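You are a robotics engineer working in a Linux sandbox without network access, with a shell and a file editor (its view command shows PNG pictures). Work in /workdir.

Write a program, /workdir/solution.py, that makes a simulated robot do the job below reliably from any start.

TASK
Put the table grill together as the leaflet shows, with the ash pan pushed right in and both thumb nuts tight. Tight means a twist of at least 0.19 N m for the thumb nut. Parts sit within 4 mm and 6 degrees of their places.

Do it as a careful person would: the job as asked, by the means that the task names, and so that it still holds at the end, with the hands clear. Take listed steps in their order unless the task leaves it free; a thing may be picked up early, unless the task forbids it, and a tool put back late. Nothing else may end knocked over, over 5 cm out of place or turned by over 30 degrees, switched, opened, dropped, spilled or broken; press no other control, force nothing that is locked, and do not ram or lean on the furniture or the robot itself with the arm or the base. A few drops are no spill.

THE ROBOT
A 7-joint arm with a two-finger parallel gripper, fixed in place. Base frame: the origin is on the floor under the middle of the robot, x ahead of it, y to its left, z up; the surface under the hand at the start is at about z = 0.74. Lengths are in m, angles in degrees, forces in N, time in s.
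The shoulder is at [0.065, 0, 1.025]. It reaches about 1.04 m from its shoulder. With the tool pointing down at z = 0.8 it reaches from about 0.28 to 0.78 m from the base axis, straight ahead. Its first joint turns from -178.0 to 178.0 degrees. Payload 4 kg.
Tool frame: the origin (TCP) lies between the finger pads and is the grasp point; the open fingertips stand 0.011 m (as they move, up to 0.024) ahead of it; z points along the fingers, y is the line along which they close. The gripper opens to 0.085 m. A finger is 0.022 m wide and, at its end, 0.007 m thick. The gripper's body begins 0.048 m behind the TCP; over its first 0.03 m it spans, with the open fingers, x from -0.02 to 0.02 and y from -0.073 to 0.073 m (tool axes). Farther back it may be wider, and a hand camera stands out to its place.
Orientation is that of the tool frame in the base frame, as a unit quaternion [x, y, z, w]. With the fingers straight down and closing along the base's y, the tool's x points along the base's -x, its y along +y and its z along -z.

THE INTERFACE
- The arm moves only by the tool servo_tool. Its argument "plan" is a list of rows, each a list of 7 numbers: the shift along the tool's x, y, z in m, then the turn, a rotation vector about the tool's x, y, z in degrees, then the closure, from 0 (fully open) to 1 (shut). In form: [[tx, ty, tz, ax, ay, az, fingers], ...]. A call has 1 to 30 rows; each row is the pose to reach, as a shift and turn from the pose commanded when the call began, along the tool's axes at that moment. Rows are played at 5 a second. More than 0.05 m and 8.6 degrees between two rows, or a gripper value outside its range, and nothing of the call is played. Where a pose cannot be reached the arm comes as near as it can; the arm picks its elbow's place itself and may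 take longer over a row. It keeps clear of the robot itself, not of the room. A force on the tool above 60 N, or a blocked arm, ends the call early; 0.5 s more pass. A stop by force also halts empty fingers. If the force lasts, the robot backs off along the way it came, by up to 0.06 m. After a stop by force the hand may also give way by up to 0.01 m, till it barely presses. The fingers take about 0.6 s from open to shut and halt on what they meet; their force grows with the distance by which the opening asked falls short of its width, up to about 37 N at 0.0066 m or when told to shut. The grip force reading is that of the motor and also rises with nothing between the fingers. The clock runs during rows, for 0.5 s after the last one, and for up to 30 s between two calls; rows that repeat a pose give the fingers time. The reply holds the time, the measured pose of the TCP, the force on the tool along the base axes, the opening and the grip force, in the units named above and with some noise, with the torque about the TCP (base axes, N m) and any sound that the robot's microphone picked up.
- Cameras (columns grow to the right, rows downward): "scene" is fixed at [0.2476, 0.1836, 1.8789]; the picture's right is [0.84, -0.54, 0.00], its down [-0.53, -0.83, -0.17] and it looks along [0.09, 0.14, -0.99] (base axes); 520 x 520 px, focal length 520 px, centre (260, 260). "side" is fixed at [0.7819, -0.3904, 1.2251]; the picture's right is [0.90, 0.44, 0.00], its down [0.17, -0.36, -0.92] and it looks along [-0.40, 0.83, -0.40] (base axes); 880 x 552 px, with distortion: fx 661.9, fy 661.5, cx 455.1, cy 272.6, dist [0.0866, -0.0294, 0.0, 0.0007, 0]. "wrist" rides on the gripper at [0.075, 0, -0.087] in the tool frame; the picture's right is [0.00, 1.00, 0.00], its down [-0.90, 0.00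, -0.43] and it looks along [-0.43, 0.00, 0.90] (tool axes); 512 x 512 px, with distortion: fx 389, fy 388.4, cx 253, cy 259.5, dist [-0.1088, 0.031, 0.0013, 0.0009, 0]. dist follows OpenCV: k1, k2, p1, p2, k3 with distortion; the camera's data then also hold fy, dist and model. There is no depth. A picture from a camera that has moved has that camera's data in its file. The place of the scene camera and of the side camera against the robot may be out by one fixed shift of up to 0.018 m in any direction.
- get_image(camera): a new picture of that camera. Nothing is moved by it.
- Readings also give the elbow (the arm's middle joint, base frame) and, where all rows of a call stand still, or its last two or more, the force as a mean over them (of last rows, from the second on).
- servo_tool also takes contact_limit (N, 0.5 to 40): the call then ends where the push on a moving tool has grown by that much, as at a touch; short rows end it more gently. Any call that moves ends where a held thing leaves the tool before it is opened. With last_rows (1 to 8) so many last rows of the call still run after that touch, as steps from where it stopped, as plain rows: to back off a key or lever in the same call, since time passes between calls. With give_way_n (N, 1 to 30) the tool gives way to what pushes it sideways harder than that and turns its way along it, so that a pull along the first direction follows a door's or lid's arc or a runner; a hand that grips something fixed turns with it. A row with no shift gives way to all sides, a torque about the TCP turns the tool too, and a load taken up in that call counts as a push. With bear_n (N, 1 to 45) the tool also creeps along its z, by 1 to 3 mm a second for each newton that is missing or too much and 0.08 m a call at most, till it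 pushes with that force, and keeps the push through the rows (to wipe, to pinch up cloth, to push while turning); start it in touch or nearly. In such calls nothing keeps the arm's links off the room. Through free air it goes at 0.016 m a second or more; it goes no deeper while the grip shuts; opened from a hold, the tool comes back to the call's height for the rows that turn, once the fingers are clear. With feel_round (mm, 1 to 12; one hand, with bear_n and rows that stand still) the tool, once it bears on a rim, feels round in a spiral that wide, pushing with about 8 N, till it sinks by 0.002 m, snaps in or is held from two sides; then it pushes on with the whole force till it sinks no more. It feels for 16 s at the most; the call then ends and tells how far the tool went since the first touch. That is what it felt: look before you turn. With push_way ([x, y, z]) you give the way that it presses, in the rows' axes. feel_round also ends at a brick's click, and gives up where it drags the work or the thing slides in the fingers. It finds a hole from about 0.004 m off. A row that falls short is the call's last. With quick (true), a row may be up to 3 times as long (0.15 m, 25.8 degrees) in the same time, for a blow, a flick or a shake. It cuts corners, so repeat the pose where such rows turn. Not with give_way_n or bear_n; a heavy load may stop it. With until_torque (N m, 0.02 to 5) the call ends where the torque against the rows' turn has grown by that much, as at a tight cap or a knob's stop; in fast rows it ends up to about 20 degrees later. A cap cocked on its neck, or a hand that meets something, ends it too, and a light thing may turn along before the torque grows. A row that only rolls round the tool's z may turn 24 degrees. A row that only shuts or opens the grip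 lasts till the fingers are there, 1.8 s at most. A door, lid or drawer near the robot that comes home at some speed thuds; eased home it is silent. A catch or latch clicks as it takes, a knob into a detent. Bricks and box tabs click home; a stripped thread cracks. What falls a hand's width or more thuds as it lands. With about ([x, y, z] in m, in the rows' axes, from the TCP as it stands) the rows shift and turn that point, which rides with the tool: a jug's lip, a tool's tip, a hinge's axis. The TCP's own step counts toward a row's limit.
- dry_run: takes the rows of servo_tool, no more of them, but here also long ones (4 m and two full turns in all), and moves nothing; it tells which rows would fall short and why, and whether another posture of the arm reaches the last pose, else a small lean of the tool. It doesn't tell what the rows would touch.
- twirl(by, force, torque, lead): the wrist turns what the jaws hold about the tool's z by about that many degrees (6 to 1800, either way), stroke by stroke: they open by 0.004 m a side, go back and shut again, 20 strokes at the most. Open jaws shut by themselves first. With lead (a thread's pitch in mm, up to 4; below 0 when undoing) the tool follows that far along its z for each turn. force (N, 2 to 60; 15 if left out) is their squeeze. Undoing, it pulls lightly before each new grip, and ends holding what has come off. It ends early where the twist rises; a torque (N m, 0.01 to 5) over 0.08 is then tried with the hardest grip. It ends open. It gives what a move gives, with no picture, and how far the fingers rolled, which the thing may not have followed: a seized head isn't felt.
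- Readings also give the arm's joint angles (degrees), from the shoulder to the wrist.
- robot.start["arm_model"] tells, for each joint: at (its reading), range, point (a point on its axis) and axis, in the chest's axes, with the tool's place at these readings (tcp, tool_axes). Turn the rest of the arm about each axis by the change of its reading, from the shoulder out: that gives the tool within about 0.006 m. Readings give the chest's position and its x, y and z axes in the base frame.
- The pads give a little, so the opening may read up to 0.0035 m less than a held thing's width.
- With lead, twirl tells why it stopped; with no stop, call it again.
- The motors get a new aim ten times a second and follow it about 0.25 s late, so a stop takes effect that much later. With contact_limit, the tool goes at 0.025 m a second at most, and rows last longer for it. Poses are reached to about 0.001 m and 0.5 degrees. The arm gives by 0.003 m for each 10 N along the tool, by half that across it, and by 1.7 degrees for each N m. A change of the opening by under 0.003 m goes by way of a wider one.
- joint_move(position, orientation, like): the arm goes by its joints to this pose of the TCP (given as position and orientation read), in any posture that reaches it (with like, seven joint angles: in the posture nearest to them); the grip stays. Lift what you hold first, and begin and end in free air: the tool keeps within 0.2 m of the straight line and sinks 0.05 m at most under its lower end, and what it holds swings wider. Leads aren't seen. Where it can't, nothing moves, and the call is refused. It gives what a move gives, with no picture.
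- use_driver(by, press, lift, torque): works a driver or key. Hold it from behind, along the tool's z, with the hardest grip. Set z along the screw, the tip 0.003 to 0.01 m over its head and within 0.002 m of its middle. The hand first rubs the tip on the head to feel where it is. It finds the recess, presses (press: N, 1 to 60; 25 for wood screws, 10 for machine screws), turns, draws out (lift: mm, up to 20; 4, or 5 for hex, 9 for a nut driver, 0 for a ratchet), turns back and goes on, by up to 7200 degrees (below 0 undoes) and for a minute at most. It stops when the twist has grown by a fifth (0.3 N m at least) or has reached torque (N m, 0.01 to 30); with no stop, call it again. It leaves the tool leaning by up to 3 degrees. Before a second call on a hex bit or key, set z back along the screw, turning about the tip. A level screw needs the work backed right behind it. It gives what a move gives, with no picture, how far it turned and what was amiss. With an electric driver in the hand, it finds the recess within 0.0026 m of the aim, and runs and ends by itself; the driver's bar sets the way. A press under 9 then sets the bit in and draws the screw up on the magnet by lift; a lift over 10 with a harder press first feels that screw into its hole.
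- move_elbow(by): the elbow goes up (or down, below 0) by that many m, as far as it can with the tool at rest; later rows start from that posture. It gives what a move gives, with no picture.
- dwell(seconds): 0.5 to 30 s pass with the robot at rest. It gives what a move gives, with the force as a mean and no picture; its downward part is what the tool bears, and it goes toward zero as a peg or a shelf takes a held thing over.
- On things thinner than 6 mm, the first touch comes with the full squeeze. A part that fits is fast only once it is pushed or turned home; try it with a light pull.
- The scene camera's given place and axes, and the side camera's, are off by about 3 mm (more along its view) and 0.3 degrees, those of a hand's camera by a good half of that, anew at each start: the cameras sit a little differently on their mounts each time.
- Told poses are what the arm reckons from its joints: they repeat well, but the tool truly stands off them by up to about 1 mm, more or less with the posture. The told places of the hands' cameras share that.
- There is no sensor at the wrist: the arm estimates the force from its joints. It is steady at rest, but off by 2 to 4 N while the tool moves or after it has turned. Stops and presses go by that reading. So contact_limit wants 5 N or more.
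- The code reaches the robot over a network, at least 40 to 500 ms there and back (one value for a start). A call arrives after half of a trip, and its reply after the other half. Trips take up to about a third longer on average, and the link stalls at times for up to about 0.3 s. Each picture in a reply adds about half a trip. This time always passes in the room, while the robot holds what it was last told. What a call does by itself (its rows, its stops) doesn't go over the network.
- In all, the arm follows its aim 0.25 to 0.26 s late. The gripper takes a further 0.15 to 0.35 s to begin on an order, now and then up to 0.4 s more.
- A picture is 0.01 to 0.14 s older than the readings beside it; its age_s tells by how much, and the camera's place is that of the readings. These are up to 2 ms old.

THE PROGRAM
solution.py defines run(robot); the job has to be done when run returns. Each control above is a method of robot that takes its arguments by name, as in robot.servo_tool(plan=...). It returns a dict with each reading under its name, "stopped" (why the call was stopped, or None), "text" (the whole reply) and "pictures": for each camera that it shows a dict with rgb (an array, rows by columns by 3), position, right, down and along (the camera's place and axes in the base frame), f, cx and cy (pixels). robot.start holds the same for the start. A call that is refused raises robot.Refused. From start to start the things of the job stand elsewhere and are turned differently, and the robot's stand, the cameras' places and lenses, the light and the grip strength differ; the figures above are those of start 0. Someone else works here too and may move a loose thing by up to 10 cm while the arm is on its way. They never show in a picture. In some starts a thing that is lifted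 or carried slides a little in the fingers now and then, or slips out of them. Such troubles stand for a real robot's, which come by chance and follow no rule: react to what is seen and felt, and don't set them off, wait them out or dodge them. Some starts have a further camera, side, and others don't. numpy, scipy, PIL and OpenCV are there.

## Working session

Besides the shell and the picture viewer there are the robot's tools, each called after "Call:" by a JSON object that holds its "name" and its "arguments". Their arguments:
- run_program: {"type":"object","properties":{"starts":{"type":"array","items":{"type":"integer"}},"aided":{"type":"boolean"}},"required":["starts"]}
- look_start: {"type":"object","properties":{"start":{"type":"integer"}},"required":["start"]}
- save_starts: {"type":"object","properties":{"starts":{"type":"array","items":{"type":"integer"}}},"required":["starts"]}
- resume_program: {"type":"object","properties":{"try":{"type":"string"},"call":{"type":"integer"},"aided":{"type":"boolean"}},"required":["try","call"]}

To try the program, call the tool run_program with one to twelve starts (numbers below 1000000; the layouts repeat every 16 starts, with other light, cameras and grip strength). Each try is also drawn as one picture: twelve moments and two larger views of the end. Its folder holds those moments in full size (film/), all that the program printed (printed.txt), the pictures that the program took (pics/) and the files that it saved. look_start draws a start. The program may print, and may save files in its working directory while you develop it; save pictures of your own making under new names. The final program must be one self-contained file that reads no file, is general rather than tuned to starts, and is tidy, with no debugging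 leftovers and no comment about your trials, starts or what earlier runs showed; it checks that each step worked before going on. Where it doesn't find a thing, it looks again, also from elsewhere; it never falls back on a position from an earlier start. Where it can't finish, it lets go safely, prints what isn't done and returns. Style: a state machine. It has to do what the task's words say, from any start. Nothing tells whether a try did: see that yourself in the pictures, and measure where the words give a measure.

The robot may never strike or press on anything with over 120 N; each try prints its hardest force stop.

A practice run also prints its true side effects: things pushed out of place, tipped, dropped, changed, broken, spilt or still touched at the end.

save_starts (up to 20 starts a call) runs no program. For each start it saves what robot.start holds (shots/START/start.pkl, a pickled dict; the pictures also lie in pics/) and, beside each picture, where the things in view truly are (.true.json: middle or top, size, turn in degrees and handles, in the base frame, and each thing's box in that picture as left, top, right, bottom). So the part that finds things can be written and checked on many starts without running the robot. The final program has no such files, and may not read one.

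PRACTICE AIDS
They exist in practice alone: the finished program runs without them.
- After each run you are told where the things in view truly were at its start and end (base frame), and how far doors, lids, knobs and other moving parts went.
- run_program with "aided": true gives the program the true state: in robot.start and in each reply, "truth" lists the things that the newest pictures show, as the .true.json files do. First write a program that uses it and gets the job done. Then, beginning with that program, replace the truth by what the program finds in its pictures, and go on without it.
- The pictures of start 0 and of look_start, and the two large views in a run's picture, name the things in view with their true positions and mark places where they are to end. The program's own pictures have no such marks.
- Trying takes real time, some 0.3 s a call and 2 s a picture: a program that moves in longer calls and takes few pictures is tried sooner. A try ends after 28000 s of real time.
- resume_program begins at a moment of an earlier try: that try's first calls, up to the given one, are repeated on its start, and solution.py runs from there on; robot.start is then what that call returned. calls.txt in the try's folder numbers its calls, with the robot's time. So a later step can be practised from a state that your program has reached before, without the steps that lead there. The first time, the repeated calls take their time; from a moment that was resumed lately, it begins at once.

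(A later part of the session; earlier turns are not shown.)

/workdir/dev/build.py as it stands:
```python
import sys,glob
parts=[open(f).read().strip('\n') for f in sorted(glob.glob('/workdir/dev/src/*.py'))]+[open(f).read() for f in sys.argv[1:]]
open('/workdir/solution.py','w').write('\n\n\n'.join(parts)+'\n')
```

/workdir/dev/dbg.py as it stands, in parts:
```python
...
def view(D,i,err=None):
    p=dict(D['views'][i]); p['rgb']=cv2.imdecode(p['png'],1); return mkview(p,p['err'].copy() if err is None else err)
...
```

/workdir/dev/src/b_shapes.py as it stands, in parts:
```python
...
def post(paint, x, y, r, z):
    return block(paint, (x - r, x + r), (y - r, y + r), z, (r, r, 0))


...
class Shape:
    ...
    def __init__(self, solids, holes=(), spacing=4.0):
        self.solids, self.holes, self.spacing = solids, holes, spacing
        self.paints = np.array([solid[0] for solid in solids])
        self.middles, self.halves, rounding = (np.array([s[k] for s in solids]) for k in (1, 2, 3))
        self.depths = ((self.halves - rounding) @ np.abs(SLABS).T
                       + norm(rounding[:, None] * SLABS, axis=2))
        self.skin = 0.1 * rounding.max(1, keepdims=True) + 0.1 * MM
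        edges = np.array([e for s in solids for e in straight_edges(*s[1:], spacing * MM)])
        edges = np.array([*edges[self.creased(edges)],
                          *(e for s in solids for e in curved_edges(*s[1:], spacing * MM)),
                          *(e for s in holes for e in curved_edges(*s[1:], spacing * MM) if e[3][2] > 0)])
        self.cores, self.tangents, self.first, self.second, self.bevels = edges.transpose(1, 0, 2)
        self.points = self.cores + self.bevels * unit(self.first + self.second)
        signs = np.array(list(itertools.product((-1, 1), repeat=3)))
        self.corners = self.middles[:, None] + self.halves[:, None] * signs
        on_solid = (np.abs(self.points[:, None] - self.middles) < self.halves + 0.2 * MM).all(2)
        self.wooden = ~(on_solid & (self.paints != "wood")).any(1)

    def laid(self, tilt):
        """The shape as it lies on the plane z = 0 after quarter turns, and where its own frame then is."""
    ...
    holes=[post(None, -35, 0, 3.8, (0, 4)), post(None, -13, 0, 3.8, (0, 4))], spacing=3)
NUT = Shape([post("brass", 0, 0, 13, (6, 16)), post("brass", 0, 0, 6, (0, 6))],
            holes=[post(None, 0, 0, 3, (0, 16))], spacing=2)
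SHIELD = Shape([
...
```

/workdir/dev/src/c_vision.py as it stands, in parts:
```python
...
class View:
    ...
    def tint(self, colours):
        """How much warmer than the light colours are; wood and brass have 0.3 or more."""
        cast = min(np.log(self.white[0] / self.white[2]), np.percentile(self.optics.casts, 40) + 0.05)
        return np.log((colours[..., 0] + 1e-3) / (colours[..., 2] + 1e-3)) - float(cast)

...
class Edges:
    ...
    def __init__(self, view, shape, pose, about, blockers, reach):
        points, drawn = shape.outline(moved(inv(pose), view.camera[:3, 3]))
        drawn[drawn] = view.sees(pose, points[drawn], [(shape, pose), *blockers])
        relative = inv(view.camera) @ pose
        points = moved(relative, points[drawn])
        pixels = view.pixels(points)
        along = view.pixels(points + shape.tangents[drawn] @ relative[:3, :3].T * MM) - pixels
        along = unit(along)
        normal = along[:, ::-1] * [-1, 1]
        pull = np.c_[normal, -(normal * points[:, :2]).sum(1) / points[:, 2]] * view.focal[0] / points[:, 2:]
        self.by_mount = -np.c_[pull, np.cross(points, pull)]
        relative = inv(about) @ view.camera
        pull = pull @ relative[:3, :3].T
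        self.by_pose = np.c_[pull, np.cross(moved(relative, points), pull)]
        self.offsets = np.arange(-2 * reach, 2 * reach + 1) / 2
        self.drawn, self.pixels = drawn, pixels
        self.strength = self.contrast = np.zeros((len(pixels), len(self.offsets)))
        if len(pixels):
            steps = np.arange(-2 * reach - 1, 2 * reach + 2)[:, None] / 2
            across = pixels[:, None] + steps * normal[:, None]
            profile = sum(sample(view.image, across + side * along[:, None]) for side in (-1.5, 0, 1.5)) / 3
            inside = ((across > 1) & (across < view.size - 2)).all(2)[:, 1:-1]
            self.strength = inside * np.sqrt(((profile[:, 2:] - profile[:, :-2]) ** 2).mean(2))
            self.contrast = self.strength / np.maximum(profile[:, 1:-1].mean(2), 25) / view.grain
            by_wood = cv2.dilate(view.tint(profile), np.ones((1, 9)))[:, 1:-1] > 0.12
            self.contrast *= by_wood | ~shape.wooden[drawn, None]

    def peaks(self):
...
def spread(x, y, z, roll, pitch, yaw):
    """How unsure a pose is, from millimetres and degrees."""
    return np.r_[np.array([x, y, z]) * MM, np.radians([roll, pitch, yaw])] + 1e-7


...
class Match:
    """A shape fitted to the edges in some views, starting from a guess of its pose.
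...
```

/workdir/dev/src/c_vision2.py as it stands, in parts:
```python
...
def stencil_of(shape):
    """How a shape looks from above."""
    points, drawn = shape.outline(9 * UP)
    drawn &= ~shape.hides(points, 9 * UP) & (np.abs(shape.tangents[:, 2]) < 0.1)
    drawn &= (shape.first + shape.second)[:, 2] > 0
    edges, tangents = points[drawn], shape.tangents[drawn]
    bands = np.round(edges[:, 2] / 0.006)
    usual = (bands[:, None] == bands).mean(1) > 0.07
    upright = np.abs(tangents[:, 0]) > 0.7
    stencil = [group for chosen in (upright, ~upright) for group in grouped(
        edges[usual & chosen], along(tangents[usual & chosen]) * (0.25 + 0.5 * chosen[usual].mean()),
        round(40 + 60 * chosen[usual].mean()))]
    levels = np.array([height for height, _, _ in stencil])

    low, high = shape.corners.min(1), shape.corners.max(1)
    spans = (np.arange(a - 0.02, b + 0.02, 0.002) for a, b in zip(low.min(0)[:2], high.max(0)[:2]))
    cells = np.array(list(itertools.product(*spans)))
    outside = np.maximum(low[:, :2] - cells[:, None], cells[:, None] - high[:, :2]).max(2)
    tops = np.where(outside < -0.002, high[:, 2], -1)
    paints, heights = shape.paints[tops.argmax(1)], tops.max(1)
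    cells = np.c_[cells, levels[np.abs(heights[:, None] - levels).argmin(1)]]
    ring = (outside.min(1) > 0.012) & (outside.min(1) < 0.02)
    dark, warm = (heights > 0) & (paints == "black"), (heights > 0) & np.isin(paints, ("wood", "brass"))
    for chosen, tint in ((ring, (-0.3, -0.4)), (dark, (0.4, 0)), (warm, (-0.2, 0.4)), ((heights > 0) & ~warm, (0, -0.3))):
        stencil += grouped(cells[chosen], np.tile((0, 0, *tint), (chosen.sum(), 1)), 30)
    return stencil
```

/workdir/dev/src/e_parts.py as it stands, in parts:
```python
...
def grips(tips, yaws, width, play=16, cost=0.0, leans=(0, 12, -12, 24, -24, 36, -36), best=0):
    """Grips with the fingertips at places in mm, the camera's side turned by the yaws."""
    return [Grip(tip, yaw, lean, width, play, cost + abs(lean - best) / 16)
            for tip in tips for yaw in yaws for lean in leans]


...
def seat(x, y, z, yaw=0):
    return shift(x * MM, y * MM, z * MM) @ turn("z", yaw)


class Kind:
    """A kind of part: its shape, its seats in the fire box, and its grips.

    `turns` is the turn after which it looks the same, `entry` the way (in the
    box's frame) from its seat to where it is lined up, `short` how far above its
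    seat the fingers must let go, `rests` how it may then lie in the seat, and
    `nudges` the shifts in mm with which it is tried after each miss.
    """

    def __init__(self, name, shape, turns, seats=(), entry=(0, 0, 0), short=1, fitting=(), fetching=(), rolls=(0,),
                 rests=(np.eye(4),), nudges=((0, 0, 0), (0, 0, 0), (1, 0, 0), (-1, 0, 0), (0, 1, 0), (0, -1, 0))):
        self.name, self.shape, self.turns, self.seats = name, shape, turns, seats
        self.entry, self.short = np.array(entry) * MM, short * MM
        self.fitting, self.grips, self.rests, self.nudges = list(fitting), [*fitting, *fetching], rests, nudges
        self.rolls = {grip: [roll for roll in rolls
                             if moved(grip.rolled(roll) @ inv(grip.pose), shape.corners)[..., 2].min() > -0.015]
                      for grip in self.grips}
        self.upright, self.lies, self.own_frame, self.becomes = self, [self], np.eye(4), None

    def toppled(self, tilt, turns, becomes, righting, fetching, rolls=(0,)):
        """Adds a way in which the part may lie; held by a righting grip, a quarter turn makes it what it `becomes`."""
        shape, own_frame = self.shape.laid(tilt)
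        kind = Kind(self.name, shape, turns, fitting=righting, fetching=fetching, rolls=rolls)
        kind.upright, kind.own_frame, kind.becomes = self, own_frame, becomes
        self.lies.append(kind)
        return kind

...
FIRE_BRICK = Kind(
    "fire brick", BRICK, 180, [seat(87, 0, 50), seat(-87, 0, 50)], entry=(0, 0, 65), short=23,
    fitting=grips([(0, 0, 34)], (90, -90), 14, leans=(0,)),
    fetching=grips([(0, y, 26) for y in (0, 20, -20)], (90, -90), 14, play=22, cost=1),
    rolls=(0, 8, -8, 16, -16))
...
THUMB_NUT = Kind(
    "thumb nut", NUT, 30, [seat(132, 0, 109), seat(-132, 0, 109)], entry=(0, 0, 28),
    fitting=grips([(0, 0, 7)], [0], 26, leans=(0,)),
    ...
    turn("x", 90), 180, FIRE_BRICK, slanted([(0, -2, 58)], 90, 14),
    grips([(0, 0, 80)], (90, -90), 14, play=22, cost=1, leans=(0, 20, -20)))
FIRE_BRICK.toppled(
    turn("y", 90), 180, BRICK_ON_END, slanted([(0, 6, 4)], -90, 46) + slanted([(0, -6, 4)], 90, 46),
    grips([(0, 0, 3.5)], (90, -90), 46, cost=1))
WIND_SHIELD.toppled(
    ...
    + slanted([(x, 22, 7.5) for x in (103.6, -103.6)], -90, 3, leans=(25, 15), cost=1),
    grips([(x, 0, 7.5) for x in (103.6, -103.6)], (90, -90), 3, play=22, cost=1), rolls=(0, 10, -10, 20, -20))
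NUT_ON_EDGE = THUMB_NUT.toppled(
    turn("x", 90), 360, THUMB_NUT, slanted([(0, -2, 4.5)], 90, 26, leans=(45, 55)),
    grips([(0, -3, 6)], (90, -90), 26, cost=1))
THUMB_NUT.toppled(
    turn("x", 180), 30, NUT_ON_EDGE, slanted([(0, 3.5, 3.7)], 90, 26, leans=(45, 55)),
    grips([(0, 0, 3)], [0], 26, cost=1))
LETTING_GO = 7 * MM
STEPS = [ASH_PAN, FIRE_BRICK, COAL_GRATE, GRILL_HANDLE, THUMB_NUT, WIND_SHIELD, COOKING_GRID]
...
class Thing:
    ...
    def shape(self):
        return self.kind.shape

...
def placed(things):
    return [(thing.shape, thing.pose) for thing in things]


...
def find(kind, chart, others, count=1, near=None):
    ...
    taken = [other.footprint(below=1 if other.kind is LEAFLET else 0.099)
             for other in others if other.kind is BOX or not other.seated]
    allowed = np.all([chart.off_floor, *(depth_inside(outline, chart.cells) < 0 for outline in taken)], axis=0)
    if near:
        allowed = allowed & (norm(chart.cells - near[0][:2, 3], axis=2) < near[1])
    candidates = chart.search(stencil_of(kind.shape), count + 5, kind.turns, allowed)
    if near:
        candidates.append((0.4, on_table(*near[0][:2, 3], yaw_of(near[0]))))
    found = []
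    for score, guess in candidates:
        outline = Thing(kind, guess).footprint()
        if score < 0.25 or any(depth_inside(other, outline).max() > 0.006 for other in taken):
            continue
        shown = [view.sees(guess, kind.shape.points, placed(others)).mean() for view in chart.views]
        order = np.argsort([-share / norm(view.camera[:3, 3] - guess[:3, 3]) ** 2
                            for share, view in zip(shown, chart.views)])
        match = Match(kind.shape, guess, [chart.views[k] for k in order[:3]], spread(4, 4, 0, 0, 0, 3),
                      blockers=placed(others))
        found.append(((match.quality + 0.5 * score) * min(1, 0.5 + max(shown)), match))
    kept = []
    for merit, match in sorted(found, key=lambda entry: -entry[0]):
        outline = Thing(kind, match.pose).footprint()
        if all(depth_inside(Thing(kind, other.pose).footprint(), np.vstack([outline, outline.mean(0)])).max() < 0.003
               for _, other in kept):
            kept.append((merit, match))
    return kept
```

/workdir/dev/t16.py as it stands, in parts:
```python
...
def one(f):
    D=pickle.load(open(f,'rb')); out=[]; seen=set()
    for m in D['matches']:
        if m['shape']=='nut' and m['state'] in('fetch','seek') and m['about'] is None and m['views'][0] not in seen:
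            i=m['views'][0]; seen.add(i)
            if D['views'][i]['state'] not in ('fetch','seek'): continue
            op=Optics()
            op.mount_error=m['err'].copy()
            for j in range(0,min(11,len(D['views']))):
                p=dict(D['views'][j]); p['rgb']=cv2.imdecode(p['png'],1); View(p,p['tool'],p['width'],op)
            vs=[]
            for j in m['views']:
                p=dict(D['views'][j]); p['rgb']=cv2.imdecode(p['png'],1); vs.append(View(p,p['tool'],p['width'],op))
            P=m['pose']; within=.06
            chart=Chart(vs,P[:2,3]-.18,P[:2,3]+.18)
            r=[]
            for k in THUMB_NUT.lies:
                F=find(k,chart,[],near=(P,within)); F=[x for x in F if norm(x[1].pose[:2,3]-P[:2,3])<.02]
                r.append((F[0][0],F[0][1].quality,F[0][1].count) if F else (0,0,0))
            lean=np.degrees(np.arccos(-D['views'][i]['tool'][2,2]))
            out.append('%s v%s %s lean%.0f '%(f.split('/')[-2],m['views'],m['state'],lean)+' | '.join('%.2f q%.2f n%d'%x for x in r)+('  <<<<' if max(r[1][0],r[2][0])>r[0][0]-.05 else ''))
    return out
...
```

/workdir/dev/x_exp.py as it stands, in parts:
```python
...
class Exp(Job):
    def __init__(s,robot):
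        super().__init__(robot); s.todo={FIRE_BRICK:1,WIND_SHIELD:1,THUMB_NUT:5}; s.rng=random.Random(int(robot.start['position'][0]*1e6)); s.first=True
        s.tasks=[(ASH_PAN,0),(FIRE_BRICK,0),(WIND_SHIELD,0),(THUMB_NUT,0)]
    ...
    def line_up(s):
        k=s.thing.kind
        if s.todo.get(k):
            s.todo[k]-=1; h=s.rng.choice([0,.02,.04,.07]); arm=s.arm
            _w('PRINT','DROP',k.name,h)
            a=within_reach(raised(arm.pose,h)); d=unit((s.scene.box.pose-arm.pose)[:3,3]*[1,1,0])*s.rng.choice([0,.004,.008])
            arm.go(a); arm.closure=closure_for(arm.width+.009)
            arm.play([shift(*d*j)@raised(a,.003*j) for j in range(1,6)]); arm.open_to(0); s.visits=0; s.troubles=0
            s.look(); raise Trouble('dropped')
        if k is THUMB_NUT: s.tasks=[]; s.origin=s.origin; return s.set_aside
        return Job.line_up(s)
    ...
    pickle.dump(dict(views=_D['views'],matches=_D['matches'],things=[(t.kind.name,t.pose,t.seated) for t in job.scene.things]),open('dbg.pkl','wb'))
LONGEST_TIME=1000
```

View /tmp/m0.png

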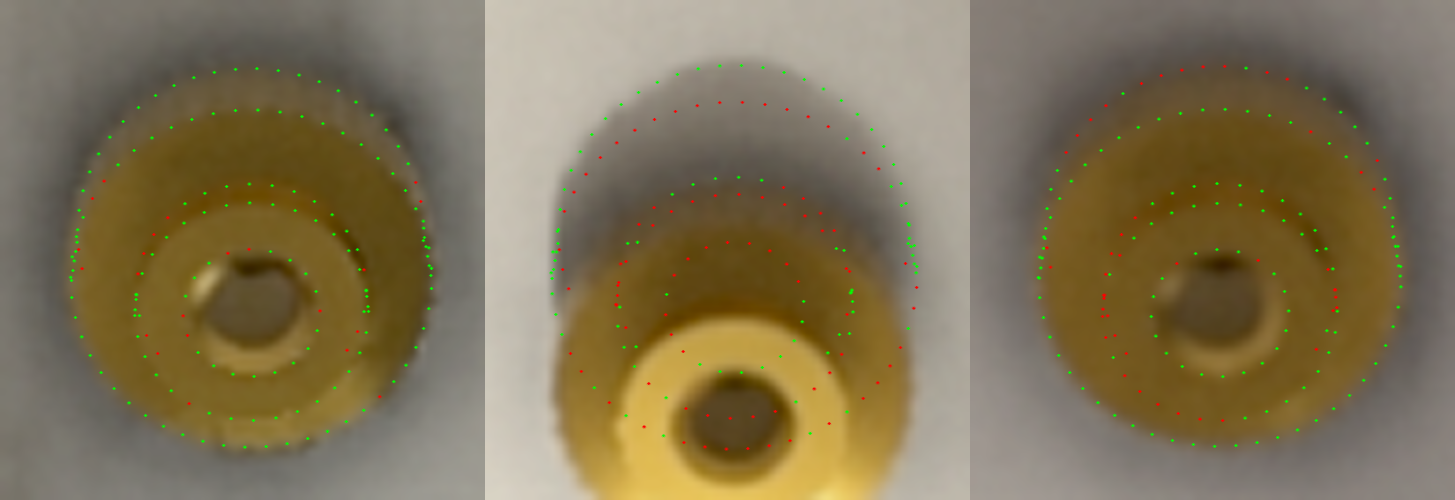

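```bash
cd /workdir/dev; python3 t12.py nut | tail -8; python3 - <<'EOF'
def sub(f,a,b):
    s=open(f).read(); assert s.count(a)==1,(f,a,s.count(a)); open(f,'w').write(s.replace(a,b))
sub('src/b_shapes.py','''post("brass", 0, 0, 6, (0, 6))],
            holes=[post(None, 0, 0, 3, (0, 16))], spacing=2)''','''post("brass", 0, 0, 8, (0, 6))],
            holes=[post(None, 0, 0, 3, (2, 16)), post(None, 0, 0, 4.5, (0, 2))], spacing=2)''')
sub('src/b_shapes.py','''        self.wooden = ~(on_solid & (self.paints != "wood")).any(1)
''','''        self.warm = np.isin(self.paints, ("wood", "brass"))
        self.warm_edges = ~(on_solid & ~self.warm).any(1)
''')
sub('src/c_vision.py','''            by_wood = cv2.dilate(view.tint(profile), np.ones((1, 9)))[:, 1:-1] > 0.12
            self.contrast *= by_wood | ~shape.wooden[drawn, None]
''','''            warm_near = cv2.dilate(view.tint(profile), np.ones((1, 9)))[:, 1:-1] > 0.12
            self.contrast *= warm_near | ~shape.warm_edges[drawn, None]
''')
sub('src/c_vision2.py','''(heights > 0) & np.isin(paints, ("wood", "brass"))''','''(heights > 0) & shape.warm[tops.argmax(1)]''')
EOF
python3 t12.py nut | tail -8; sed -i "s/ and m\['about'\] is None and/ and D['views'][m['views'][0]]['width']>.03 and/" t16.py; python3 t16.py 017_start50 017_start51 017_start62| grep -v "seek.*1.[12]" ; python3 t16.py 014 012; ls /workdir/runs/014_start48
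```

```text
nut        n 86 q0.79 fail0 med [ 0.05  0.04 -0.49] rms [0.81 0.65 1.29] tilt 0.57 1750/v57(q0.74 [0 0 4] 0/180) 1750/v58(q0.79 [0 0 4] 0/179) 1751/v50(q0.54 [2 0 5] 0/180) 1751/v54(q0.48 [ 2 -2 4] 0/90) 1751/v55(q0.43 [ 1 -2 4] 0/89) 1762/v49(q0.61 [0 1 5] 0/179)
5
nut        n 86 q0.76 fail0 med [ 0.05  0.02 -0.52] rms [0.82 0.65 1.31] tilt 0.55 1750/v57(q0.71 [0 0 4] 0/180) 1750/v58(q0.76 [0 0 4] 0/179) 1751/v50(q0.54 [1 0 6] 0/180) 1751/v54(q0.43 [ 2 -2 4] 0/90) 1751/v55(q0.41 [ 1 -2 4] 0/89) 1762/v49(q0.59 [0 1 5] 0/179)
5
017_start50 v[36] fetch lean0 1.20 q0.84 n103 | 0.77 q0.40 n117 | 0.71 q0.32 n166
017_start50 v[40] fetch lean0 1.20 q0.84 n103 | 0.83 q0.45 n118 | 0.71 q0.32 n165
017_start50 v[44] fetch lean0 1.19 q0.83 n103 | 0.75 q0.38 n117 | 0.71 q0.33 n166
017_start50 v[48] fetch lean0 1.19 q0.84 n103 | 0.73 q0.36 n118 | 0.69 q0.33 n165
017_start50 v[52] fetch lean0 1.19 q0.83 n103 | 0.77 q0.40 n118 | 0.64 q0.30 n166
017_start50 v[56] fetch lean0 1.02 q0.67 n103 | 0.81 q0.37 n118 | 1.15 q0.76 n165  <<<<
017_start51 v[33] fetch lean0 1.17 q0.84 n103 | 0.74 q0.37 n140 | 0.69 q0.34 n165
017_start51 v[37] fetch lean0 1.18 q0.84 n103 | 0.77 q0.43 n118 | 0.70 q0.36 n165
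017_start51 v[41] fetch lean0 1.17 q0.82 n103 | 0.76 q0.42 n118 | 0.71 q0.37 n167
017_start51 v[45] fetch lean0 1.18 q0.83 n103 | 0.76 q0.40 n118 | 0.68 q0.34 n167
017_start51 v[49] fetch lean0 0.83 q0.50 n103 | 0.76 q0.33 n142 | 1.04 q0.70 n167  <<<<
017_start51 v[52] seek lean0 0.66 q0.40 n107 | 1.02 q0.69 n133 | 0.67 q0.39 n169  <<<<
017_start51 v[53] fetch lean0 0.62 q0.36 n103 | 0.85 q0.46 n142 | 0.69 q0.39 n165  <<<<
017_start62 v[32] fetch lean0 1.23 q0.82 n103 | 0.71 q0.30 n116 | 0.79 q0.36 n165
017_start62 v[36] fetch lean0 1.22 q0.81 n103 | 0.74 q0.33 n118 | 0.74 q0.31 n165
017_start62 v[40] fetch lean0 1.18 q0.80 n103 | 0.76 q0.35 n118 | 0.68 q0.31 n169
017_start62 v[43] seek lean0 1.07 q0.69 n109 | 0.70 q0.32 n137 | 0.83 q0.44 n173
017_start62 v[44] fetch lean0 1.16 q0.82 n103 | 0.70 q0.31 n117 | 0.68 q0.33 n165
017_start62 v[48] fetch lean0 0.95 q0.57 n106 | 0.72 q0.30 n118 | 1.00 q0.57 n165  <<<<
017_start62 v[52] fetch lean0 1.15 q0.79 n105 | 0.67 q0.32 n139 | 0.65 q0.30 n168
017_start62 v[53] seek lean0 1.09 q0.71 n103 | 0.72 q0.37 n119 | 0.80 q0.43 n165
017_start62 v[54] fetch lean0 1.23 q0.82 n103 | 0.74 q0.34 n116 | 0.72 q0.30 n165
014_start48 v[45] fetch lean0 1.20 q0.85 n103 | 0.78 q0.41 n118 | 0.73 q0.35 n165
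014_start48 v[49] fetch lean0 1.23 q0.87 n105 | 0.85 q0.46 n118 | 0.71 q0.31 n168
014_start51 v[44] fetch lean0 1.16 q0.83 n103 | 0.71 q0.36 n139 | 0.73 q0.39 n168
014_start51 v[48] fetch lean0 1.17 q0.82 n103 | 0.78 q0.40 n117 | 0.74 q0.37 n165
014_start52 v[44] fetch lean0 1.18 q0.82 n105 | 0.79 q0.40 n118 | 0.71 q0.33 n167
014_start52 v[48] fetch lean0 1.11 q0.81 n103 | 0.61 q0.26 n139 | 0.65 q0.32 n165
014_start53 v[44] fetch lean0 1.20 q0.84 n103 | 0.78 q0.41 n117 | 0.74 q0.36 n168
014_start53 v[48] fetch lean0 1.08 q0.74 n103 | 0.77 q0.42 n118 | 0.65 q0.30 n169
014_start54 v[45] fetch lean0 1.19 q0.85 n104 | 0.76 q0.40 n117 | 0.69 q0.35 n166
014_start54 v[49] fetch lean0 1.19 q0.83 n103 | 0.79 q0.42 n118 | 0.69 q0.33 n166
014_start57 v[51] fetch lean0 1.19 q0.83 n103 | 0.78 q0.40 n117 | 0.72 q0.33 n165
014_start57 v[55] fetch lean0 1.25 q0.86 n104 | 0.84 q0.43 n118 | 0.75 q0.36 n166
014_start59 v[50] fetch lean0 1.23 q0.85 n105 | 0.80 q0.40 n118 | 0.76 q0.34 n167
014_start59 v[54] fetch lean0 1.19 q0.85 n103 | 0.75 q0.41 n117 | 0.67 q0.31 n166
014_start60 v[47] fetch lean0 1.10 q0.79 n104 | 0.61 q0.31 n124 | 0.65 q0.33 n166
014_start60 v[49] seek lean0 1.16 q0.78 n107 | 0.76 q0.40 n130 | 0.88 q0.48 n170
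014_start60 v[50] fetch lean0 1.11 q0.80 n103 | 0.65 q0.34 n118 | 0.64 q0.33 n168
014_start60 v[55] fetch lean0 1.13 q0.80 n103 | 0.72 q0.38 n118 | 0.64 q0.31 n165
014_start60 v[56] seek lean0 0.99 q0.66 n106 | 0.67 q0.36 n127 | 0.73 q0.39 n168
014_start60 v[57] fetch lean0 1.12 q0.78 n104 | 0.76 q0.40 n117 | 0.71 q0.36 n167
014_start62 v[40] fetch lean0 1.25 q0.84 n103 | 0.71 q0.32 n116 | 0.75 q0.32 n165
014_start62 v[44] fetch lean0 1.13 q0.82 n103 | 0.63 q0.29 n140 | 0.63 q0.31 n165
014_start63 v[42] fetch lean0 1.15 q0.80 n105 | 0.71 q0.35 n118 | 0.74 q0.38 n167
014_start63 v[46] fetch lean0 1.12 q0.79 n104 | 0.66 q0.30 n140 | 0.65 q0.30 n166
012_start49 v[48] fetch lean0 1.19 q0.84 n103 | 0.72 q0.36 n141 | 0.72 q0.35 n165
012_start49 v[52] fetch lean0 1.15 q0.83 n103 | 0.66 q0.33 n118 | 0.65 q0.34 n165
012_start49 v[54] seek lean0 1.13 q0.75 n108 | 0.74 q0.38 n135 | 0.86 q0.47 n171
012_start49 v[55] fetch lean0 1.19 q0.81 n103 | 0.83 q0.44 n118 | 0.76 q0.37 n163
012_start50 v[48] fetch lean0 1.22 q0.86 n103 | 0.82 q0.45 n118 | 0.71 q0.33 n167
012_start50 v[52] fetch lean0 1.20 q0.84 n106 | 0.76 q0.40 n118 | 0.70 q0.34 n167
012_start56 v[50] fetch lean0 1.21 q0.86 n103 | 0.82 q0.45 n118 | 0.72 q0.33 n168
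012_start56 v[54] fetch lean0 1.13 q0.82 n103 | 0.74 q0.40 n118 | 0.66 q0.31 n168
012_start58 v[47] fetch lean0 1.11 q0.80 n103 | 0.70 q0.36 n118 | 0.64 q0.31 n165
012_start58 v[51] fetch lean0 1.09 q0.79 n103 | 0.68 q0.35 n141 | 0.66 q0.34 n165
calls.txt
dbg.pkl
film
film.png
pics
printed.txt
solution.py
trace.txt
```

```bash
cd /workdir/dev; python3 - <<'EOF'
def sub(f,a,b):
    s=open(f).read(); assert s.count(a)==1,(f,a,s.count(a)); open(f,'w').write(s.replace(a,b))
sub('src/e_parts.py','''        match = Match(kind.shape, guess, [chart.views[k] for k in order[:3]], spread(4, 4, 0, 0, 0, 3),
                      blockers=placed(others))
        found.append(((match.quality + 0.5 * score) * min(1, 0.5 + max(shown)), match))
''','''        match = Match(kind.shape, guess, [chart.views[k] for k in order[:3]], unsure, blockers=placed(others))
        found.append(((match.quality + 0.5 * score + kind.faintness) * min(1, 0.5 + max(shown)), match))
''')
sub('src/e_parts.py','''    found = []
    for score, guess in candidates:
''','''    found, unsure = [], spread(4, 4, 0, 0, 0, 3 if kind.turns < 90 else max(3, 0.12 / kind.shape.corners[..., :2].max()))
    for score, guess in candidates:
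''')
sub('src/e_parts.py','''        self.upright, self.lies, self.own_frame, self.becomes = self, [self], np.eye(4), None

    def toppled(self, tilt, turns, becomes, righting, fetching, rolls=(0,)):
        """Adds a way in which the part may lie; held by a righting grip, a quarter turn makes it what it `becomes`."""
''','''        self.upright, self.lies, self.own_frame, self.becomes, self.faintness = self, [self], np.eye(4), None, 0.0

    def toppled(self, tilt, turns, becomes, righting, fetching, rolls=(0,), faintness=0.0):
        """Adds a way in which the part may lie; held by a righting grip, a quarter turn makes it what it `becomes`.

        `faintness` makes up for edges that show badly when it lies like this.
        """
''')
sub('src/e_parts.py','''        kind.upright, kind.own_frame, kind.becomes = self, own_frame, becomes
''','''        kind.upright, kind.own_frame, kind.becomes, kind.faintness = self, own_frame, becomes, faintness
''')
sub('src/e_parts.py','''    grips([(0, 0, 3)], [0], 26, cost=1))
LETTING''','''    grips([(0, 0, 3)], [0], 26, cost=1), faintness=0.17)
LETTING''')
EOF
python3 t16.py 017_start50 017_start51 017_start62| grep  "seek\|<<"; python3 build.py x_debug.py x_exp.py; cat x_exp.py | head -3; cat tl.sh tr.sh
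```

```text
017_start50 v[39] seek lean0 1.21 q0.82 n107 | 0.88 q0.49 n124 | 1.05 q0.47 n170
017_start50 v[43] seek lean0 1.18 q0.79 n104 | 0.88 q0.49 n124 | 1.03 q0.46 n169
017_start50 v[47] seek lean0 1.14 q0.76 n105 | 0.89 q0.50 n122 | 1.03 q0.45 n167
017_start50 v[51] seek lean0 1.16 q0.80 n107 | 0.76 q0.41 n131 | 1.00 q0.49 n169
017_start50 v[55] seek lean0 1.13 q0.76 n106 | 0.77 q0.42 n139 | 1.28 q0.73 n172  <<<<
017_start50 v[56] fetch lean0 1.02 q0.67 n103 | 0.84 q0.41 n118 | 1.32 q0.76 n165  <<<<
017_start51 v[36] seek lean0 1.19 q0.81 n107 | 0.76 q0.38 n136 | 1.08 q0.52 n171
017_start51 v[40] seek lean0 1.19 q0.80 n107 | 0.77 q0.37 n133 | 1.07 q0.51 n171
017_start51 v[44] seek lean0 1.18 q0.79 n107 | 0.79 q0.39 n133 | 1.07 q0.50 n169
017_start51 v[48] seek lean0 1.12 q0.76 n108 | 0.86 q0.40 n137 | 1.24 q0.69 n174  <<<<
017_start51 v[49] fetch lean0 0.83 q0.50 n103 | 0.76 q0.34 n142 | 1.21 q0.70 n167  <<<<
017_start51 v[52] seek lean0 0.66 q0.40 n107 | 1.02 q0.69 n133 | 0.84 q0.39 n169  <<<<
017_start51 v[53] fetch lean0 0.62 q0.36 n103 | 1.07 q0.78 n117 | 0.86 q0.39 n165  <<<<
017_start62 v[35] seek lean0 1.13 q0.74 n107 | 0.72 q0.36 n135 | 1.03 q0.47 n173
017_start62 v[39] seek lean0 1.11 q0.72 n107 | 0.71 q0.32 n144 | 0.99 q0.44 n171
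017_start62 v[43] seek lean0 1.07 q0.69 n109 | 0.69 q0.32 n143 | 1.00 q0.44 n173
017_start62 v[47] seek lean0 1.24 q0.82 n119 | 0.77 q0.38 n184 | 1.29 q0.69 n189  <<<<
017_start62 v[48] fetch lean0 0.95 q0.57 n106 | 0.80 q0.38 n118 | 1.17 q0.57 n165  <<<<
017_start62 v[51] seek lean0 1.11 q0.74 n107 | 0.72 q0.34 n135 | 1.01 q0.47 n171
017_start62 v[53] seek lean0 1.09 q0.71 n103 | 0.73 q0.38 n119 | 0.97 q0.43 n165
import random
class Exp(Job):
    def __init__(s,robot):
#!/bin/bash
# timeline of states
for r in "$@"; do for d in /workdir/runs/$r*/; do echo "== $(basename $d) $(tail -1 $d/trace.txt | cut -c1-28)"; grep -E "STATE|PRINT" $d/trace.txt | grep -v -E "STATE (choose|plan_step|release)" | awk '{ if($2=="PRINT"){$2="";printf "\n  !!%s\n",$0} else {k=$4; if($5!="place")k=$5; if(k!=last){printf "[%s] ",k; last=k}; printf "%d:%s ", $1,$3}}'; echo; done; done
#!/bin/bash
# trace between times: tr.sh run t0 t1 [regex]
awk -v a=$2 -v b=$3 '$1>=a&&$1<=b' /workdir/runs/$1*/trace.txt | grep -E "${4:-.}" | sed "s/  */ /g; s/servo_tool {'plan': /s/; s/, 'contact_limit':/ cl/; s/the force on the tool.*//; s/\[ /[/g" | cut -c1-${5:-170}
```

```bash
cd /workdir/dev; for k in brickflat brickend shieldflat; do echo $k; grep -h "match.* $k .*merit" /workdir/runs/017*/trace.txt | awk '{for(i=1;i<=NF;i++) if($i=="merit") printf "%s ",$(i+1)}' | tr ' ' '\n' | sort -rn | awk '$1>0.6' | tr '\n' ' '; echo; done; for k in brick nut shield handle grid grate pan; do echo -n "$k: "; cat /workdir/runs/01[247]*/trace.txt | awk -v k=$k '/STATE/{s=$3;f=0} /merit/&&$4==k&&(s=="fetch"||s=="seek")&&!f{f=1;for(i=1;i<=NF;i++) if($i=="merit") print $(i+1)}' | sort -n | head -14 | tr '\n' ' '; echo; done
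```

```text
brickflat
1.40 1.29 1.16 1.15 1.13 1.11 1.08 0.80 0.79 0.77 0.77 0.76 0.70 0.70 0.67 0.66 0.66 0.63 0.62 0.62 0.61 
brickend
0.99 0.93 0.83 0.78 0.67 0.65 0.65 0.64 0.64 0.63 0.63 0.63 0.62 0.62 0.62 0.61 
shieldflat
1.20 1.12 1.11 1.10 1.09 1.07 1.07 1.02 0.98 0.97 0.96 0.95 0.71 0.69 0.67 0.62 
brick: 0.41 0.41 0.45 0.51 0.52 0.63 0.65 0.67 0.69 0.70 0.83 0.93 0.97 0.97 
nut: 0.69 0.69 0.85 0.90 1.01 1.02 1.09 1.10 1.10 1.10 1.11 1.11 1.11 1.11 
shield: 0.47 0.47 0.48 0.48 0.51 0.54 0.54 0.58 0.59 0.63 0.65 0.65 0.67 0.70 
handle: 0.98 1.04 1.05 1.05 1.05 1.07 1.10 1.10 1.11 1.12 1.12 1.12 1.13 1.14 
grid: 0.89 1.01 1.01 1.02 1.03 1.03 1.04 1.06 1.07 1.07 1.07 1.08 1.11 1.12 
grate: 0.99 1.03 1.06 1.07 1.07 1.07 1.08 1.10 1.15 1.16 1.22 1.23 1.24 1.24 
pan: 1.01 1.06 1.11 1.12 1.14 1.15 1.15 1.16 1.16 1.19 1.19 1.21 1.26 1.28 
```

```bash
cd /workdir/dev; for k in brick nut shield handle grid grate pan; do echo -n "$k: "; cat /workdir/runs/01[247]*/trace.txt | awk -v k=$k '/STATE/{s=$3;f=0} /merit/&&$4==k&&(s=="take_stock"){for(i=1;i<=NF;i++) if($i=="merit") print $(i+1)}' | sort -n | awk '$1>0.55&&$1<0.98' | tr '\n' ' '; echo; done
```

```text
brick: 0.56 0.57 0.57 0.58 0.58 0.58 0.59 0.59 0.59 0.59 0.60 0.60 0.60 0.60 0.60 0.60 0.61 0.61 0.62 0.62 0.62 0.62 0.63 0.63 0.64 0.64 0.65 0.66 0.66 0.76 0.86 0.87 0.90 0.93 0.94 0.95 0.96 0.97 0.97 
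nut: 0.56 0.56 0.57 0.57 0.57 0.58 0.59 0.60 0.60 0.60 0.61 0.63 0.65 0.66 0.69 0.88 0.96 0.97 
shield: 0.56 0.58 0.61 0.76 0.77 0.79 0.83 0.84 0.84 0.84 0.84 0.85 0.88 0.88 0.89 0.89 0.92 0.96 0.97 
handle: 0.57 0.82 0.91 0.93 0.94 0.95 0.96 0.96 0.97 
grid: 0.72 0.75 0.78 0.78 0.78 0.79 0.80 0.82 0.83 0.84 0.86 0.89 0.89 0.91 0.94 0.94 0.94 0.94 
grate: 0.58 0.59 0.61 0.63 0.64 0.64 0.65 0.70 0.71 0.71 0.71 0.73 0.73 0.73 0.76 0.76 0.77 0.77 0.79 0.81 
pan: 0.56 0.56 0.57 0.57 0.59 0.59 0.61 0.61 0.63 0.65 0.66 0.67 0.67 0.72 0.76 0.81 
```

```bash
cd /workdir/dev; python3 - <<'EOF'
def sub(f,a,b):
    s=open(f).read(); assert s.count(a)==1,(f,a,s.count(a)); open(f,'w').write(s.replace(a,b))
f='src/e_parts.py'
sub(f,'''0.5 * score + kind.faintness) *''','''0.5 * score - kind.chance) *''')
sub(f,'''    found, unsure = [], spread(4, 4, 0, 0, 0, 3 if kind.turns < 90 else max(3, 0.12 / kind.shape.corners[..., :2].max()))
''','''    found, unsure = [], spread(4, 4, 0, 0, 0, max(3, 0.12 / kind.shape.corners[..., :2].max()))
''')
sub(f,'''        self.upright, self.lies, self.own_frame, self.becomes, self.faintness = self, [self], np.eye(4), None, 0.0

    def toppled(self, tilt, turns, becomes, righting, fetching, rolls=(0,), faintness=0.0):
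        """Adds a way in which the part may lie; held by a righting grip, a quarter turn makes it what it `becomes`.

        `faintness` makes up for edges that show badly when it lies like this.
        """
        shape, own_frame = self.shape.laid(tilt)
        kind = Kind(self.name, shape, turns, fitting=righting, fetching=fetching, rolls=rolls)
        kind.upright, kind.own_frame, kind.becomes, kind.faintness = self, own_frame, becomes, faintness
''','''        self.upright, self.lies, self.own_frame, self.becomes = self, [self], np.eye(4), None

    def toppled(self, tilt, turns, becomes, righting, fetching, **options):
        """Adds a way in which the part may lie; held by a righting grip, a quarter turn makes it what it `becomes`."""
        shape, own_frame = self.shape.laid(tilt)
        kind = Kind(self.name, shape, turns, fitting=righting, fetching=fetching, **options)
        kind.upright, kind.own_frame, kind.becomes = self, own_frame, becomes
''')
sub(f,'''    seat the fingers must let go, `rests` how it may then lie in the seat, and
    `nudges` the shifts in mm with which it is tried after each miss.
    """

    def __init__(self, name, shape, turns, seats=(), entry=(0, 0, 0), short=1, fitting=(), fetching=(), rolls=(0,),
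                 rests=(np.eye(4),), nudges=((0, 0, 0), (0, 0, 0), (1, 0, 0), (-1, 0, 0), (0, 1, 0), (0, -1, 0))):
        self.name, self.shape, self.turns, self.seats = name, shape, turns, seats
''','''    seat the fingers must let go, `rests` how it may then lie in the seat,
    `nudges` the shifts in mm with which it is tried after each miss, and `chance`
    what is taken off the merit of a shape that easily fits other things too.
    """

    def __init__(self, name, shape, turns, seats=(), entry=(0, 0, 0), short=1, fitting=(), fetching=(),
                 rolls=(0,), rests=(np.eye(4),), chance=0.0,
                 nudges=((0, 0, 0), (0, 0, 0), (1, 0, 0), (-1, 0, 0), (0, 1, 0), (0, -1, 0))):
        self.name, self.shape, self.turns, self.seats, self.chance = name, shape, turns, seats, chance
''')
sub(f,'''[seat(132, 0, 109), seat(-132, 0, 109)], entry=(0, 0, 28),''','''[seat(132, 0, 109), seat(-132, 0, 109)], entry=(0, 0, 28), chance=0.15,''')
sub(f,'''cost=1, leans=(0, 20, -20)))
FIRE_BRICK.toppled(''','''cost=1, leans=(0, 20, -20)), chance=0.03)
FIRE_BRICK.toppled(''')
sub(f,'''    grips([(0, 0, 3.5)], (90, -90), 46, cost=1))''','''    grips([(0, 0, 3.5)], (90, -90), 46, cost=1), chance=0.15)''')
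sub(f,'''(90, -90), 3, play=22, cost=1), rolls=(0, 10, -10, 20, -20))''','''(90, -90), 3, play=22, cost=1),
    rolls=(0, 10, -10, 20, -20), chance=0.1)''')
sub(f,'''    grips([(0, -3, 6)], (90, -90), 26, cost=1))''','''    grips([(0, -3, 6)], (90, -90), 26, cost=1), chance=0.2)''')
sub(f,''', faintness=0.17)''',''')''')
EOF
python3 t16.py 017_start51 017_start62| grep  "seek\|<<"; python3 build.py x_debug.py x_exp.py
```

```text
017_start51 v[36] seek lean0 1.05 q0.82 n107 | 0.56 q0.38 n136 | 0.91 q0.52 n171
017_start51 v[40] seek lean0 1.05 q0.80 n107 | 0.57 q0.37 n133 | 0.90 q0.51 n171
017_start51 v[44] seek lean0 1.05 q0.80 n107 | 0.59 q0.39 n133 | 0.90 q0.50 n169
017_start51 v[48] seek lean0 0.96 q0.75 n108 | 0.66 q0.40 n137 | 1.08 q0.68 n177  <<<<
017_start51 v[49] fetch lean0 0.69 q0.51 n105 | 0.56 q0.34 n142 | 1.05 q0.71 n167  <<<<
017_start51 v[52] seek lean0 0.51 q0.40 n107 | 0.82 q0.69 n133 | 0.66 q0.39 n174  <<<<
017_start51 v[53] fetch lean0 0.48 q0.37 n103 | 0.87 q0.78 n117 | 0.69 q0.39 n167  <<<<
017_start62 v[35] seek lean0 0.98 q0.74 n107 | 0.52 q0.36 n135 | 0.86 q0.47 n173
017_start62 v[39] seek lean0 0.96 q0.72 n107 | 0.51 q0.32 n144 | 0.82 q0.44 n171
017_start62 v[43] seek lean0 0.92 q0.69 n109 | 0.49 q0.32 n143 | 0.82 q0.43 n175
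017_start62 v[47] seek lean0 1.09 q0.81 n118 | 0.57 q0.38 n184 | 1.11 q0.68 n190  <<<<
017_start62 v[48] fetch lean0 0.77 q0.53 n103 | 0.60 q0.38 n118 | 1.02 q0.59 n166  <<<<
017_start62 v[51] seek lean0 0.97 q0.75 n107 | 0.52 q0.34 n135 | 0.83 q0.47 n171
017_start62 v[53] seek lean0 0.94 q0.71 n103 | 0.53 q0.38 n119 | 0.79 q0.43 n165
```

```bash
cd /workdir/dev; sed -i 's/THUMB_NUT:5}/THUMB_NUT:9}/; s/LONGEST_TIME=1000/LONGEST_TIME=1300/; s/s.rng.choice(\[0,.02,.04,.07\])/s.rng.choice([.02,.04,.07,.07] if k is THUMB_NUT else [0,.02,.04,.07])/' x_exp.py; python3 build.py x_debug.py x_exp.py; cd ..; python3 -c "import solution"
```

```text
(no output)
```

Call:
{"name": "run_program", "arguments": {"starts": [48,51,53,58], "aided": true}}

```text
start 48: the program ran to its end; ended at 835 s after 441 calls; force stops 0; side effects: none; picture: runs/018_start48/film.png
truly, at the start (base frame, m): grill fire box middle [0.439, 0.482, 0.801], turned -57.0 degrees; ash pan middle [0.621, 0.26, 0.754], turned 125.0 degrees; coal grate middle [0.156, 0.596, 0.753], turned -46.0 degrees; cooking grid middle [0.211, 0.744, 0.754], turned -36.0 degrees; wind shield middle [0.738, 0.431, 0.787], turned 121.0 degrees; fire brick middle [0.015, 0.653, 0.763], turned 148.0 degrees; grill handle middle [0.085, 0.501, 0.752], turned 117.0 degrees; fire brick middle [0.42, 0.148, 0.763], turned -72.0 degrees; grill handle middle [0.526, 0.104, 0.752], turned -79.0 degrees; thumb nut middle [0.318, 0.319, 0.748], turned -144.0 degrees; thumb nut middle [0.442, 0.25, 0.748], turned -139.0 degrees
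truly, at the end (base frame, m): grill fire box middle [0.439, 0.482, 0.801], turned -57.0 degrees; ash pan middle [0.621, 0.26, 0.754], turned 125.0 degrees; coal grate middle [0.156, 0.596, 0.753], turned -46.0 degrees; cooking grid middle [0.211, 0.744, 0.754], turned -36.0 degrees; wind shield middle [0.475, 0.505, 0.862], turned -57.0 degrees; fire brick middle [0.483, 0.407, 0.813], turned 123.0 degrees; grill handle middle [0.085, 0.501, 0.752], turned 117.0 degrees; fire brick middle [0.416, 0.18, 0.763], turned -139.0 degrees; grill handle middle [0.526, 0.104, 0.752], turned -79.0 degrees; thumb nut middle [0.318, 0.319, 0.748], turned -144.0 degrees; thumb nut middle [0.394, 0.301, 0.748], turned -15.0 degrees
line_up: dropped
line_up: dropped
line_up: dropped
fetch: the fingers did not close on the part
line_up: dropped
line_up: dropped
line_up: dropped
line_up: dropped
line_up: dropped
line_up: dropped
line_up: dropped
line_up: dropped
The grill is put together.

start 51: the program ran to its end; ended at 853 s after 429 calls; force stops 0; side effects: none; picture: runs/018_start51/film.png
truly, at the start (base frame, m): grill fire box middle [0.393, 0.388, 0.801], turned -46.0 degrees; ash pan middle [0.597, 0.154, 0.754], turned -11.0 degrees; coal grate middle [0.107, 0.591, 0.753], turned -35.0 degrees; cooking grid middle [0.193, 0.741, 0.754], turned 142.0 degrees; wind shield middle [0.754, 0.389, 0.787], turned 137.0 degrees; fire brick middle [-0.04, 0.649, 0.763], turned 112.0 degrees; grill handle middle [0.023, 0.48, 0.752], turned 22.0 degrees; fire brick middle [0.468, 0.093, 0.763], turned -148.0 degrees; grill handle middle [0.252, 0.286, 0.752], turned 35.0 degrees; thumb nut middle [0.144, 0.424, 0.748], turned 147.0 degrees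; thumb nut middle [0.339, 0.251, 0.748], turned 105.0 degrees
truly, at the end (base frame, m): grill fire box middle [0.451, 0.42, 0.801], turned -16.0 degrees; ash pan middle [0.638, 0.197, 0.754], turned -20.0 degrees; coal grate middle [0.107, 0.591, 0.753], turned -35.0 degrees; cooking grid middle [0.193, 0.741, 0.754], turned 142.0 degrees; wind shield middle [0.463, 0.461, 0.862], turned -15.0 degrees; fire brick middle [-0.04, 0.649, 0.763], turned 112.0 degrees; grill handle middle [0.023, 0.48, 0.752], turned 22.0 degrees; fire brick middle [0.533, 0.392, 0.813], turned 164.0 degrees; grill handle middle [0.252, 0.286, 0.752], turned 35.0 degrees; thumb nut middle [0.137, 0.422, 0.748], turned 64.0 degrees; thumb nut middle [0.339, 0.251, 0.748], turned 105.0 degrees
line_up: dropped
line_up: dropped
line_up: dropped
line_up: dropped
line_up: dropped
line_up: dropped
line_up: dropped
line_up: dropped
line_up: dropped
line_up: dropped
line_up: dropped
The grill is put together.

start 53: the program ran to its end; ended at 605 s after 236 calls; force stops 0; side effects: none; picture: runs/018_start53/film.png
truly, at the start (base frame, m): grill fire box middle [0.551, 0.154, 0.801], turned 176.0 degrees; ash pan middle [0.586, -0.176, 0.754], turned -14.0 degrees; coal grate middle [0.551, 0.424, 0.753], turned -86.0 degrees; cooking grid middle [0.683, 0.411, 0.754], turned -90.0 degrees; wind shield middle [0.739, -0.101, 0.787], turned 105.0 degrees; fire brick middle [0.453, 0.619, 0.763], turned 10.0 degrees; grill handle middle [0.422, 0.463, 0.752], turned 135.0 degrees; fire brick middle [0.376, 0.007, 0.763], turned -7.0 degrees; grill handle middle [0.425, -0.179, 0.752], turned -73.0 degrees; thumb nut middle [0.595, 0.275, 0.748], turned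 71.0 degrees; thumb nut middle [0.565, 0.015, 0.748], turned -179.0 degrees
truly, at the end (base frame, m): grill fire box middle [0.551, 0.154, 0.801], turned 176.0 degrees; ash pan middle [0.585, -0.176, 0.754], turned -14.0 degrees; coal grate middle [0.551, 0.424, 0.753], turned -86.0 degrees; cooking grid middle [0.683, 0.411, 0.754], turned -90.0 degrees; wind shield middle [0.704, -0.108, 0.768], turned 112.0 degrees; fire brick middle [0.453, 0.619, 0.763], turned 10.0 degrees; grill handle middle [0.422, 0.463, 0.752], turned 135.0 degrees; fire brick middle [0.465, 0.166, 0.813], turned -4.0 degrees; grill handle middle [0.425, -0.179, 0.752], turned -73.0 degrees; thumb nut middle [0.595, 0.275, 0.748], turned 71.0 degrees; thumb nut middle [0.565, 0.015, 0.748], turned -179.0 degrees
line_up: dropped
line_up: dropped
seek: the wind shield is not in sight
seek: the wind shield is not in sight
seek: the wind shield is not in sight
seek: the wind shield is not in sight
seek: the wind shield is not in sight
seek: the wind shield is not in sight
Not done: wind shield, thumb nut

start 58: the program ran to its end; ended at 960 s after 467 calls; force stops 0; side effects: none; picture: runs/018_start58/film.png
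truly, at the start (base frame, m): grill fire box middle [0.586, 0.409, 0.801], turned 35.0 degrees; ash pan middle [0.63, 0.133, 0.754], turned -36.0 degrees; coal grate middle [0.234, 0.521, 0.753], turned -66.0 degrees; cooking grid middle [0.366, 0.629, 0.754], turned -30.0 degrees; wind shield middle [0.845, 0.298, 0.787], turned -123.0 degrees; fire brick middle [0.361, 0.408, 0.763], turned 138.0 degrees; grill handle middle [0.074, 0.635, 0.752], turned 66.0 degrees; fire brick middle [0.743, -0.025, 0.763], turned 141.0 degrees; grill handle middle [0.385, 0.265, 0.752], turned 45.0 degrees; thumb nut middle [0.3, 0.332, 0.748], turned -127.0 degrees; thumb nut middle [0.428, 0.146, 0.748], turned 70.0 degrees
truly, at the end (base frame, m): grill fire box middle [0.468, 0.319, 0.801], turned 15.0 degrees; ash pan middle [0.63, 0.133, 0.754], turned -36.0 degrees; coal grate middle [0.234, 0.521, 0.753], turned -66.0 degrees; cooking grid middle [0.366, 0.629, 0.754], turned -30.0 degrees; wind shield middle [0.457, 0.359, 0.862], turned 16.0 degrees; fire brick middle [0.361, 0.408, 0.763], turned 138.0 degrees; grill handle middle [0.074, 0.635, 0.752], turned 66.0 degrees; fire brick middle [0.553, 0.338, 0.813], turned -165.0 degrees; grill handle middle [0.702, 0.251, 0.752], turned 141.0 degrees; thumb nut middle [0.3, 0.332, 0.748], turned -127.0 degrees; thumb nut middle [0.649, 0.002, 0.748], turned 166.0 degrees
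line_up: dropped
line_up: dropped
line_up: dropped
fetch: the fingers did not close on the part
line_up: dropped
line_up: dropped
line_up: dropped
line_up: dropped
line_up: dropped
line_up: dropped
line_up: dropped
fetch: the arm was stopped: stopped in row 6: the held thing left the tool; the commanded pose is now the measured one
line_up: dropped
The grill is put together.
```

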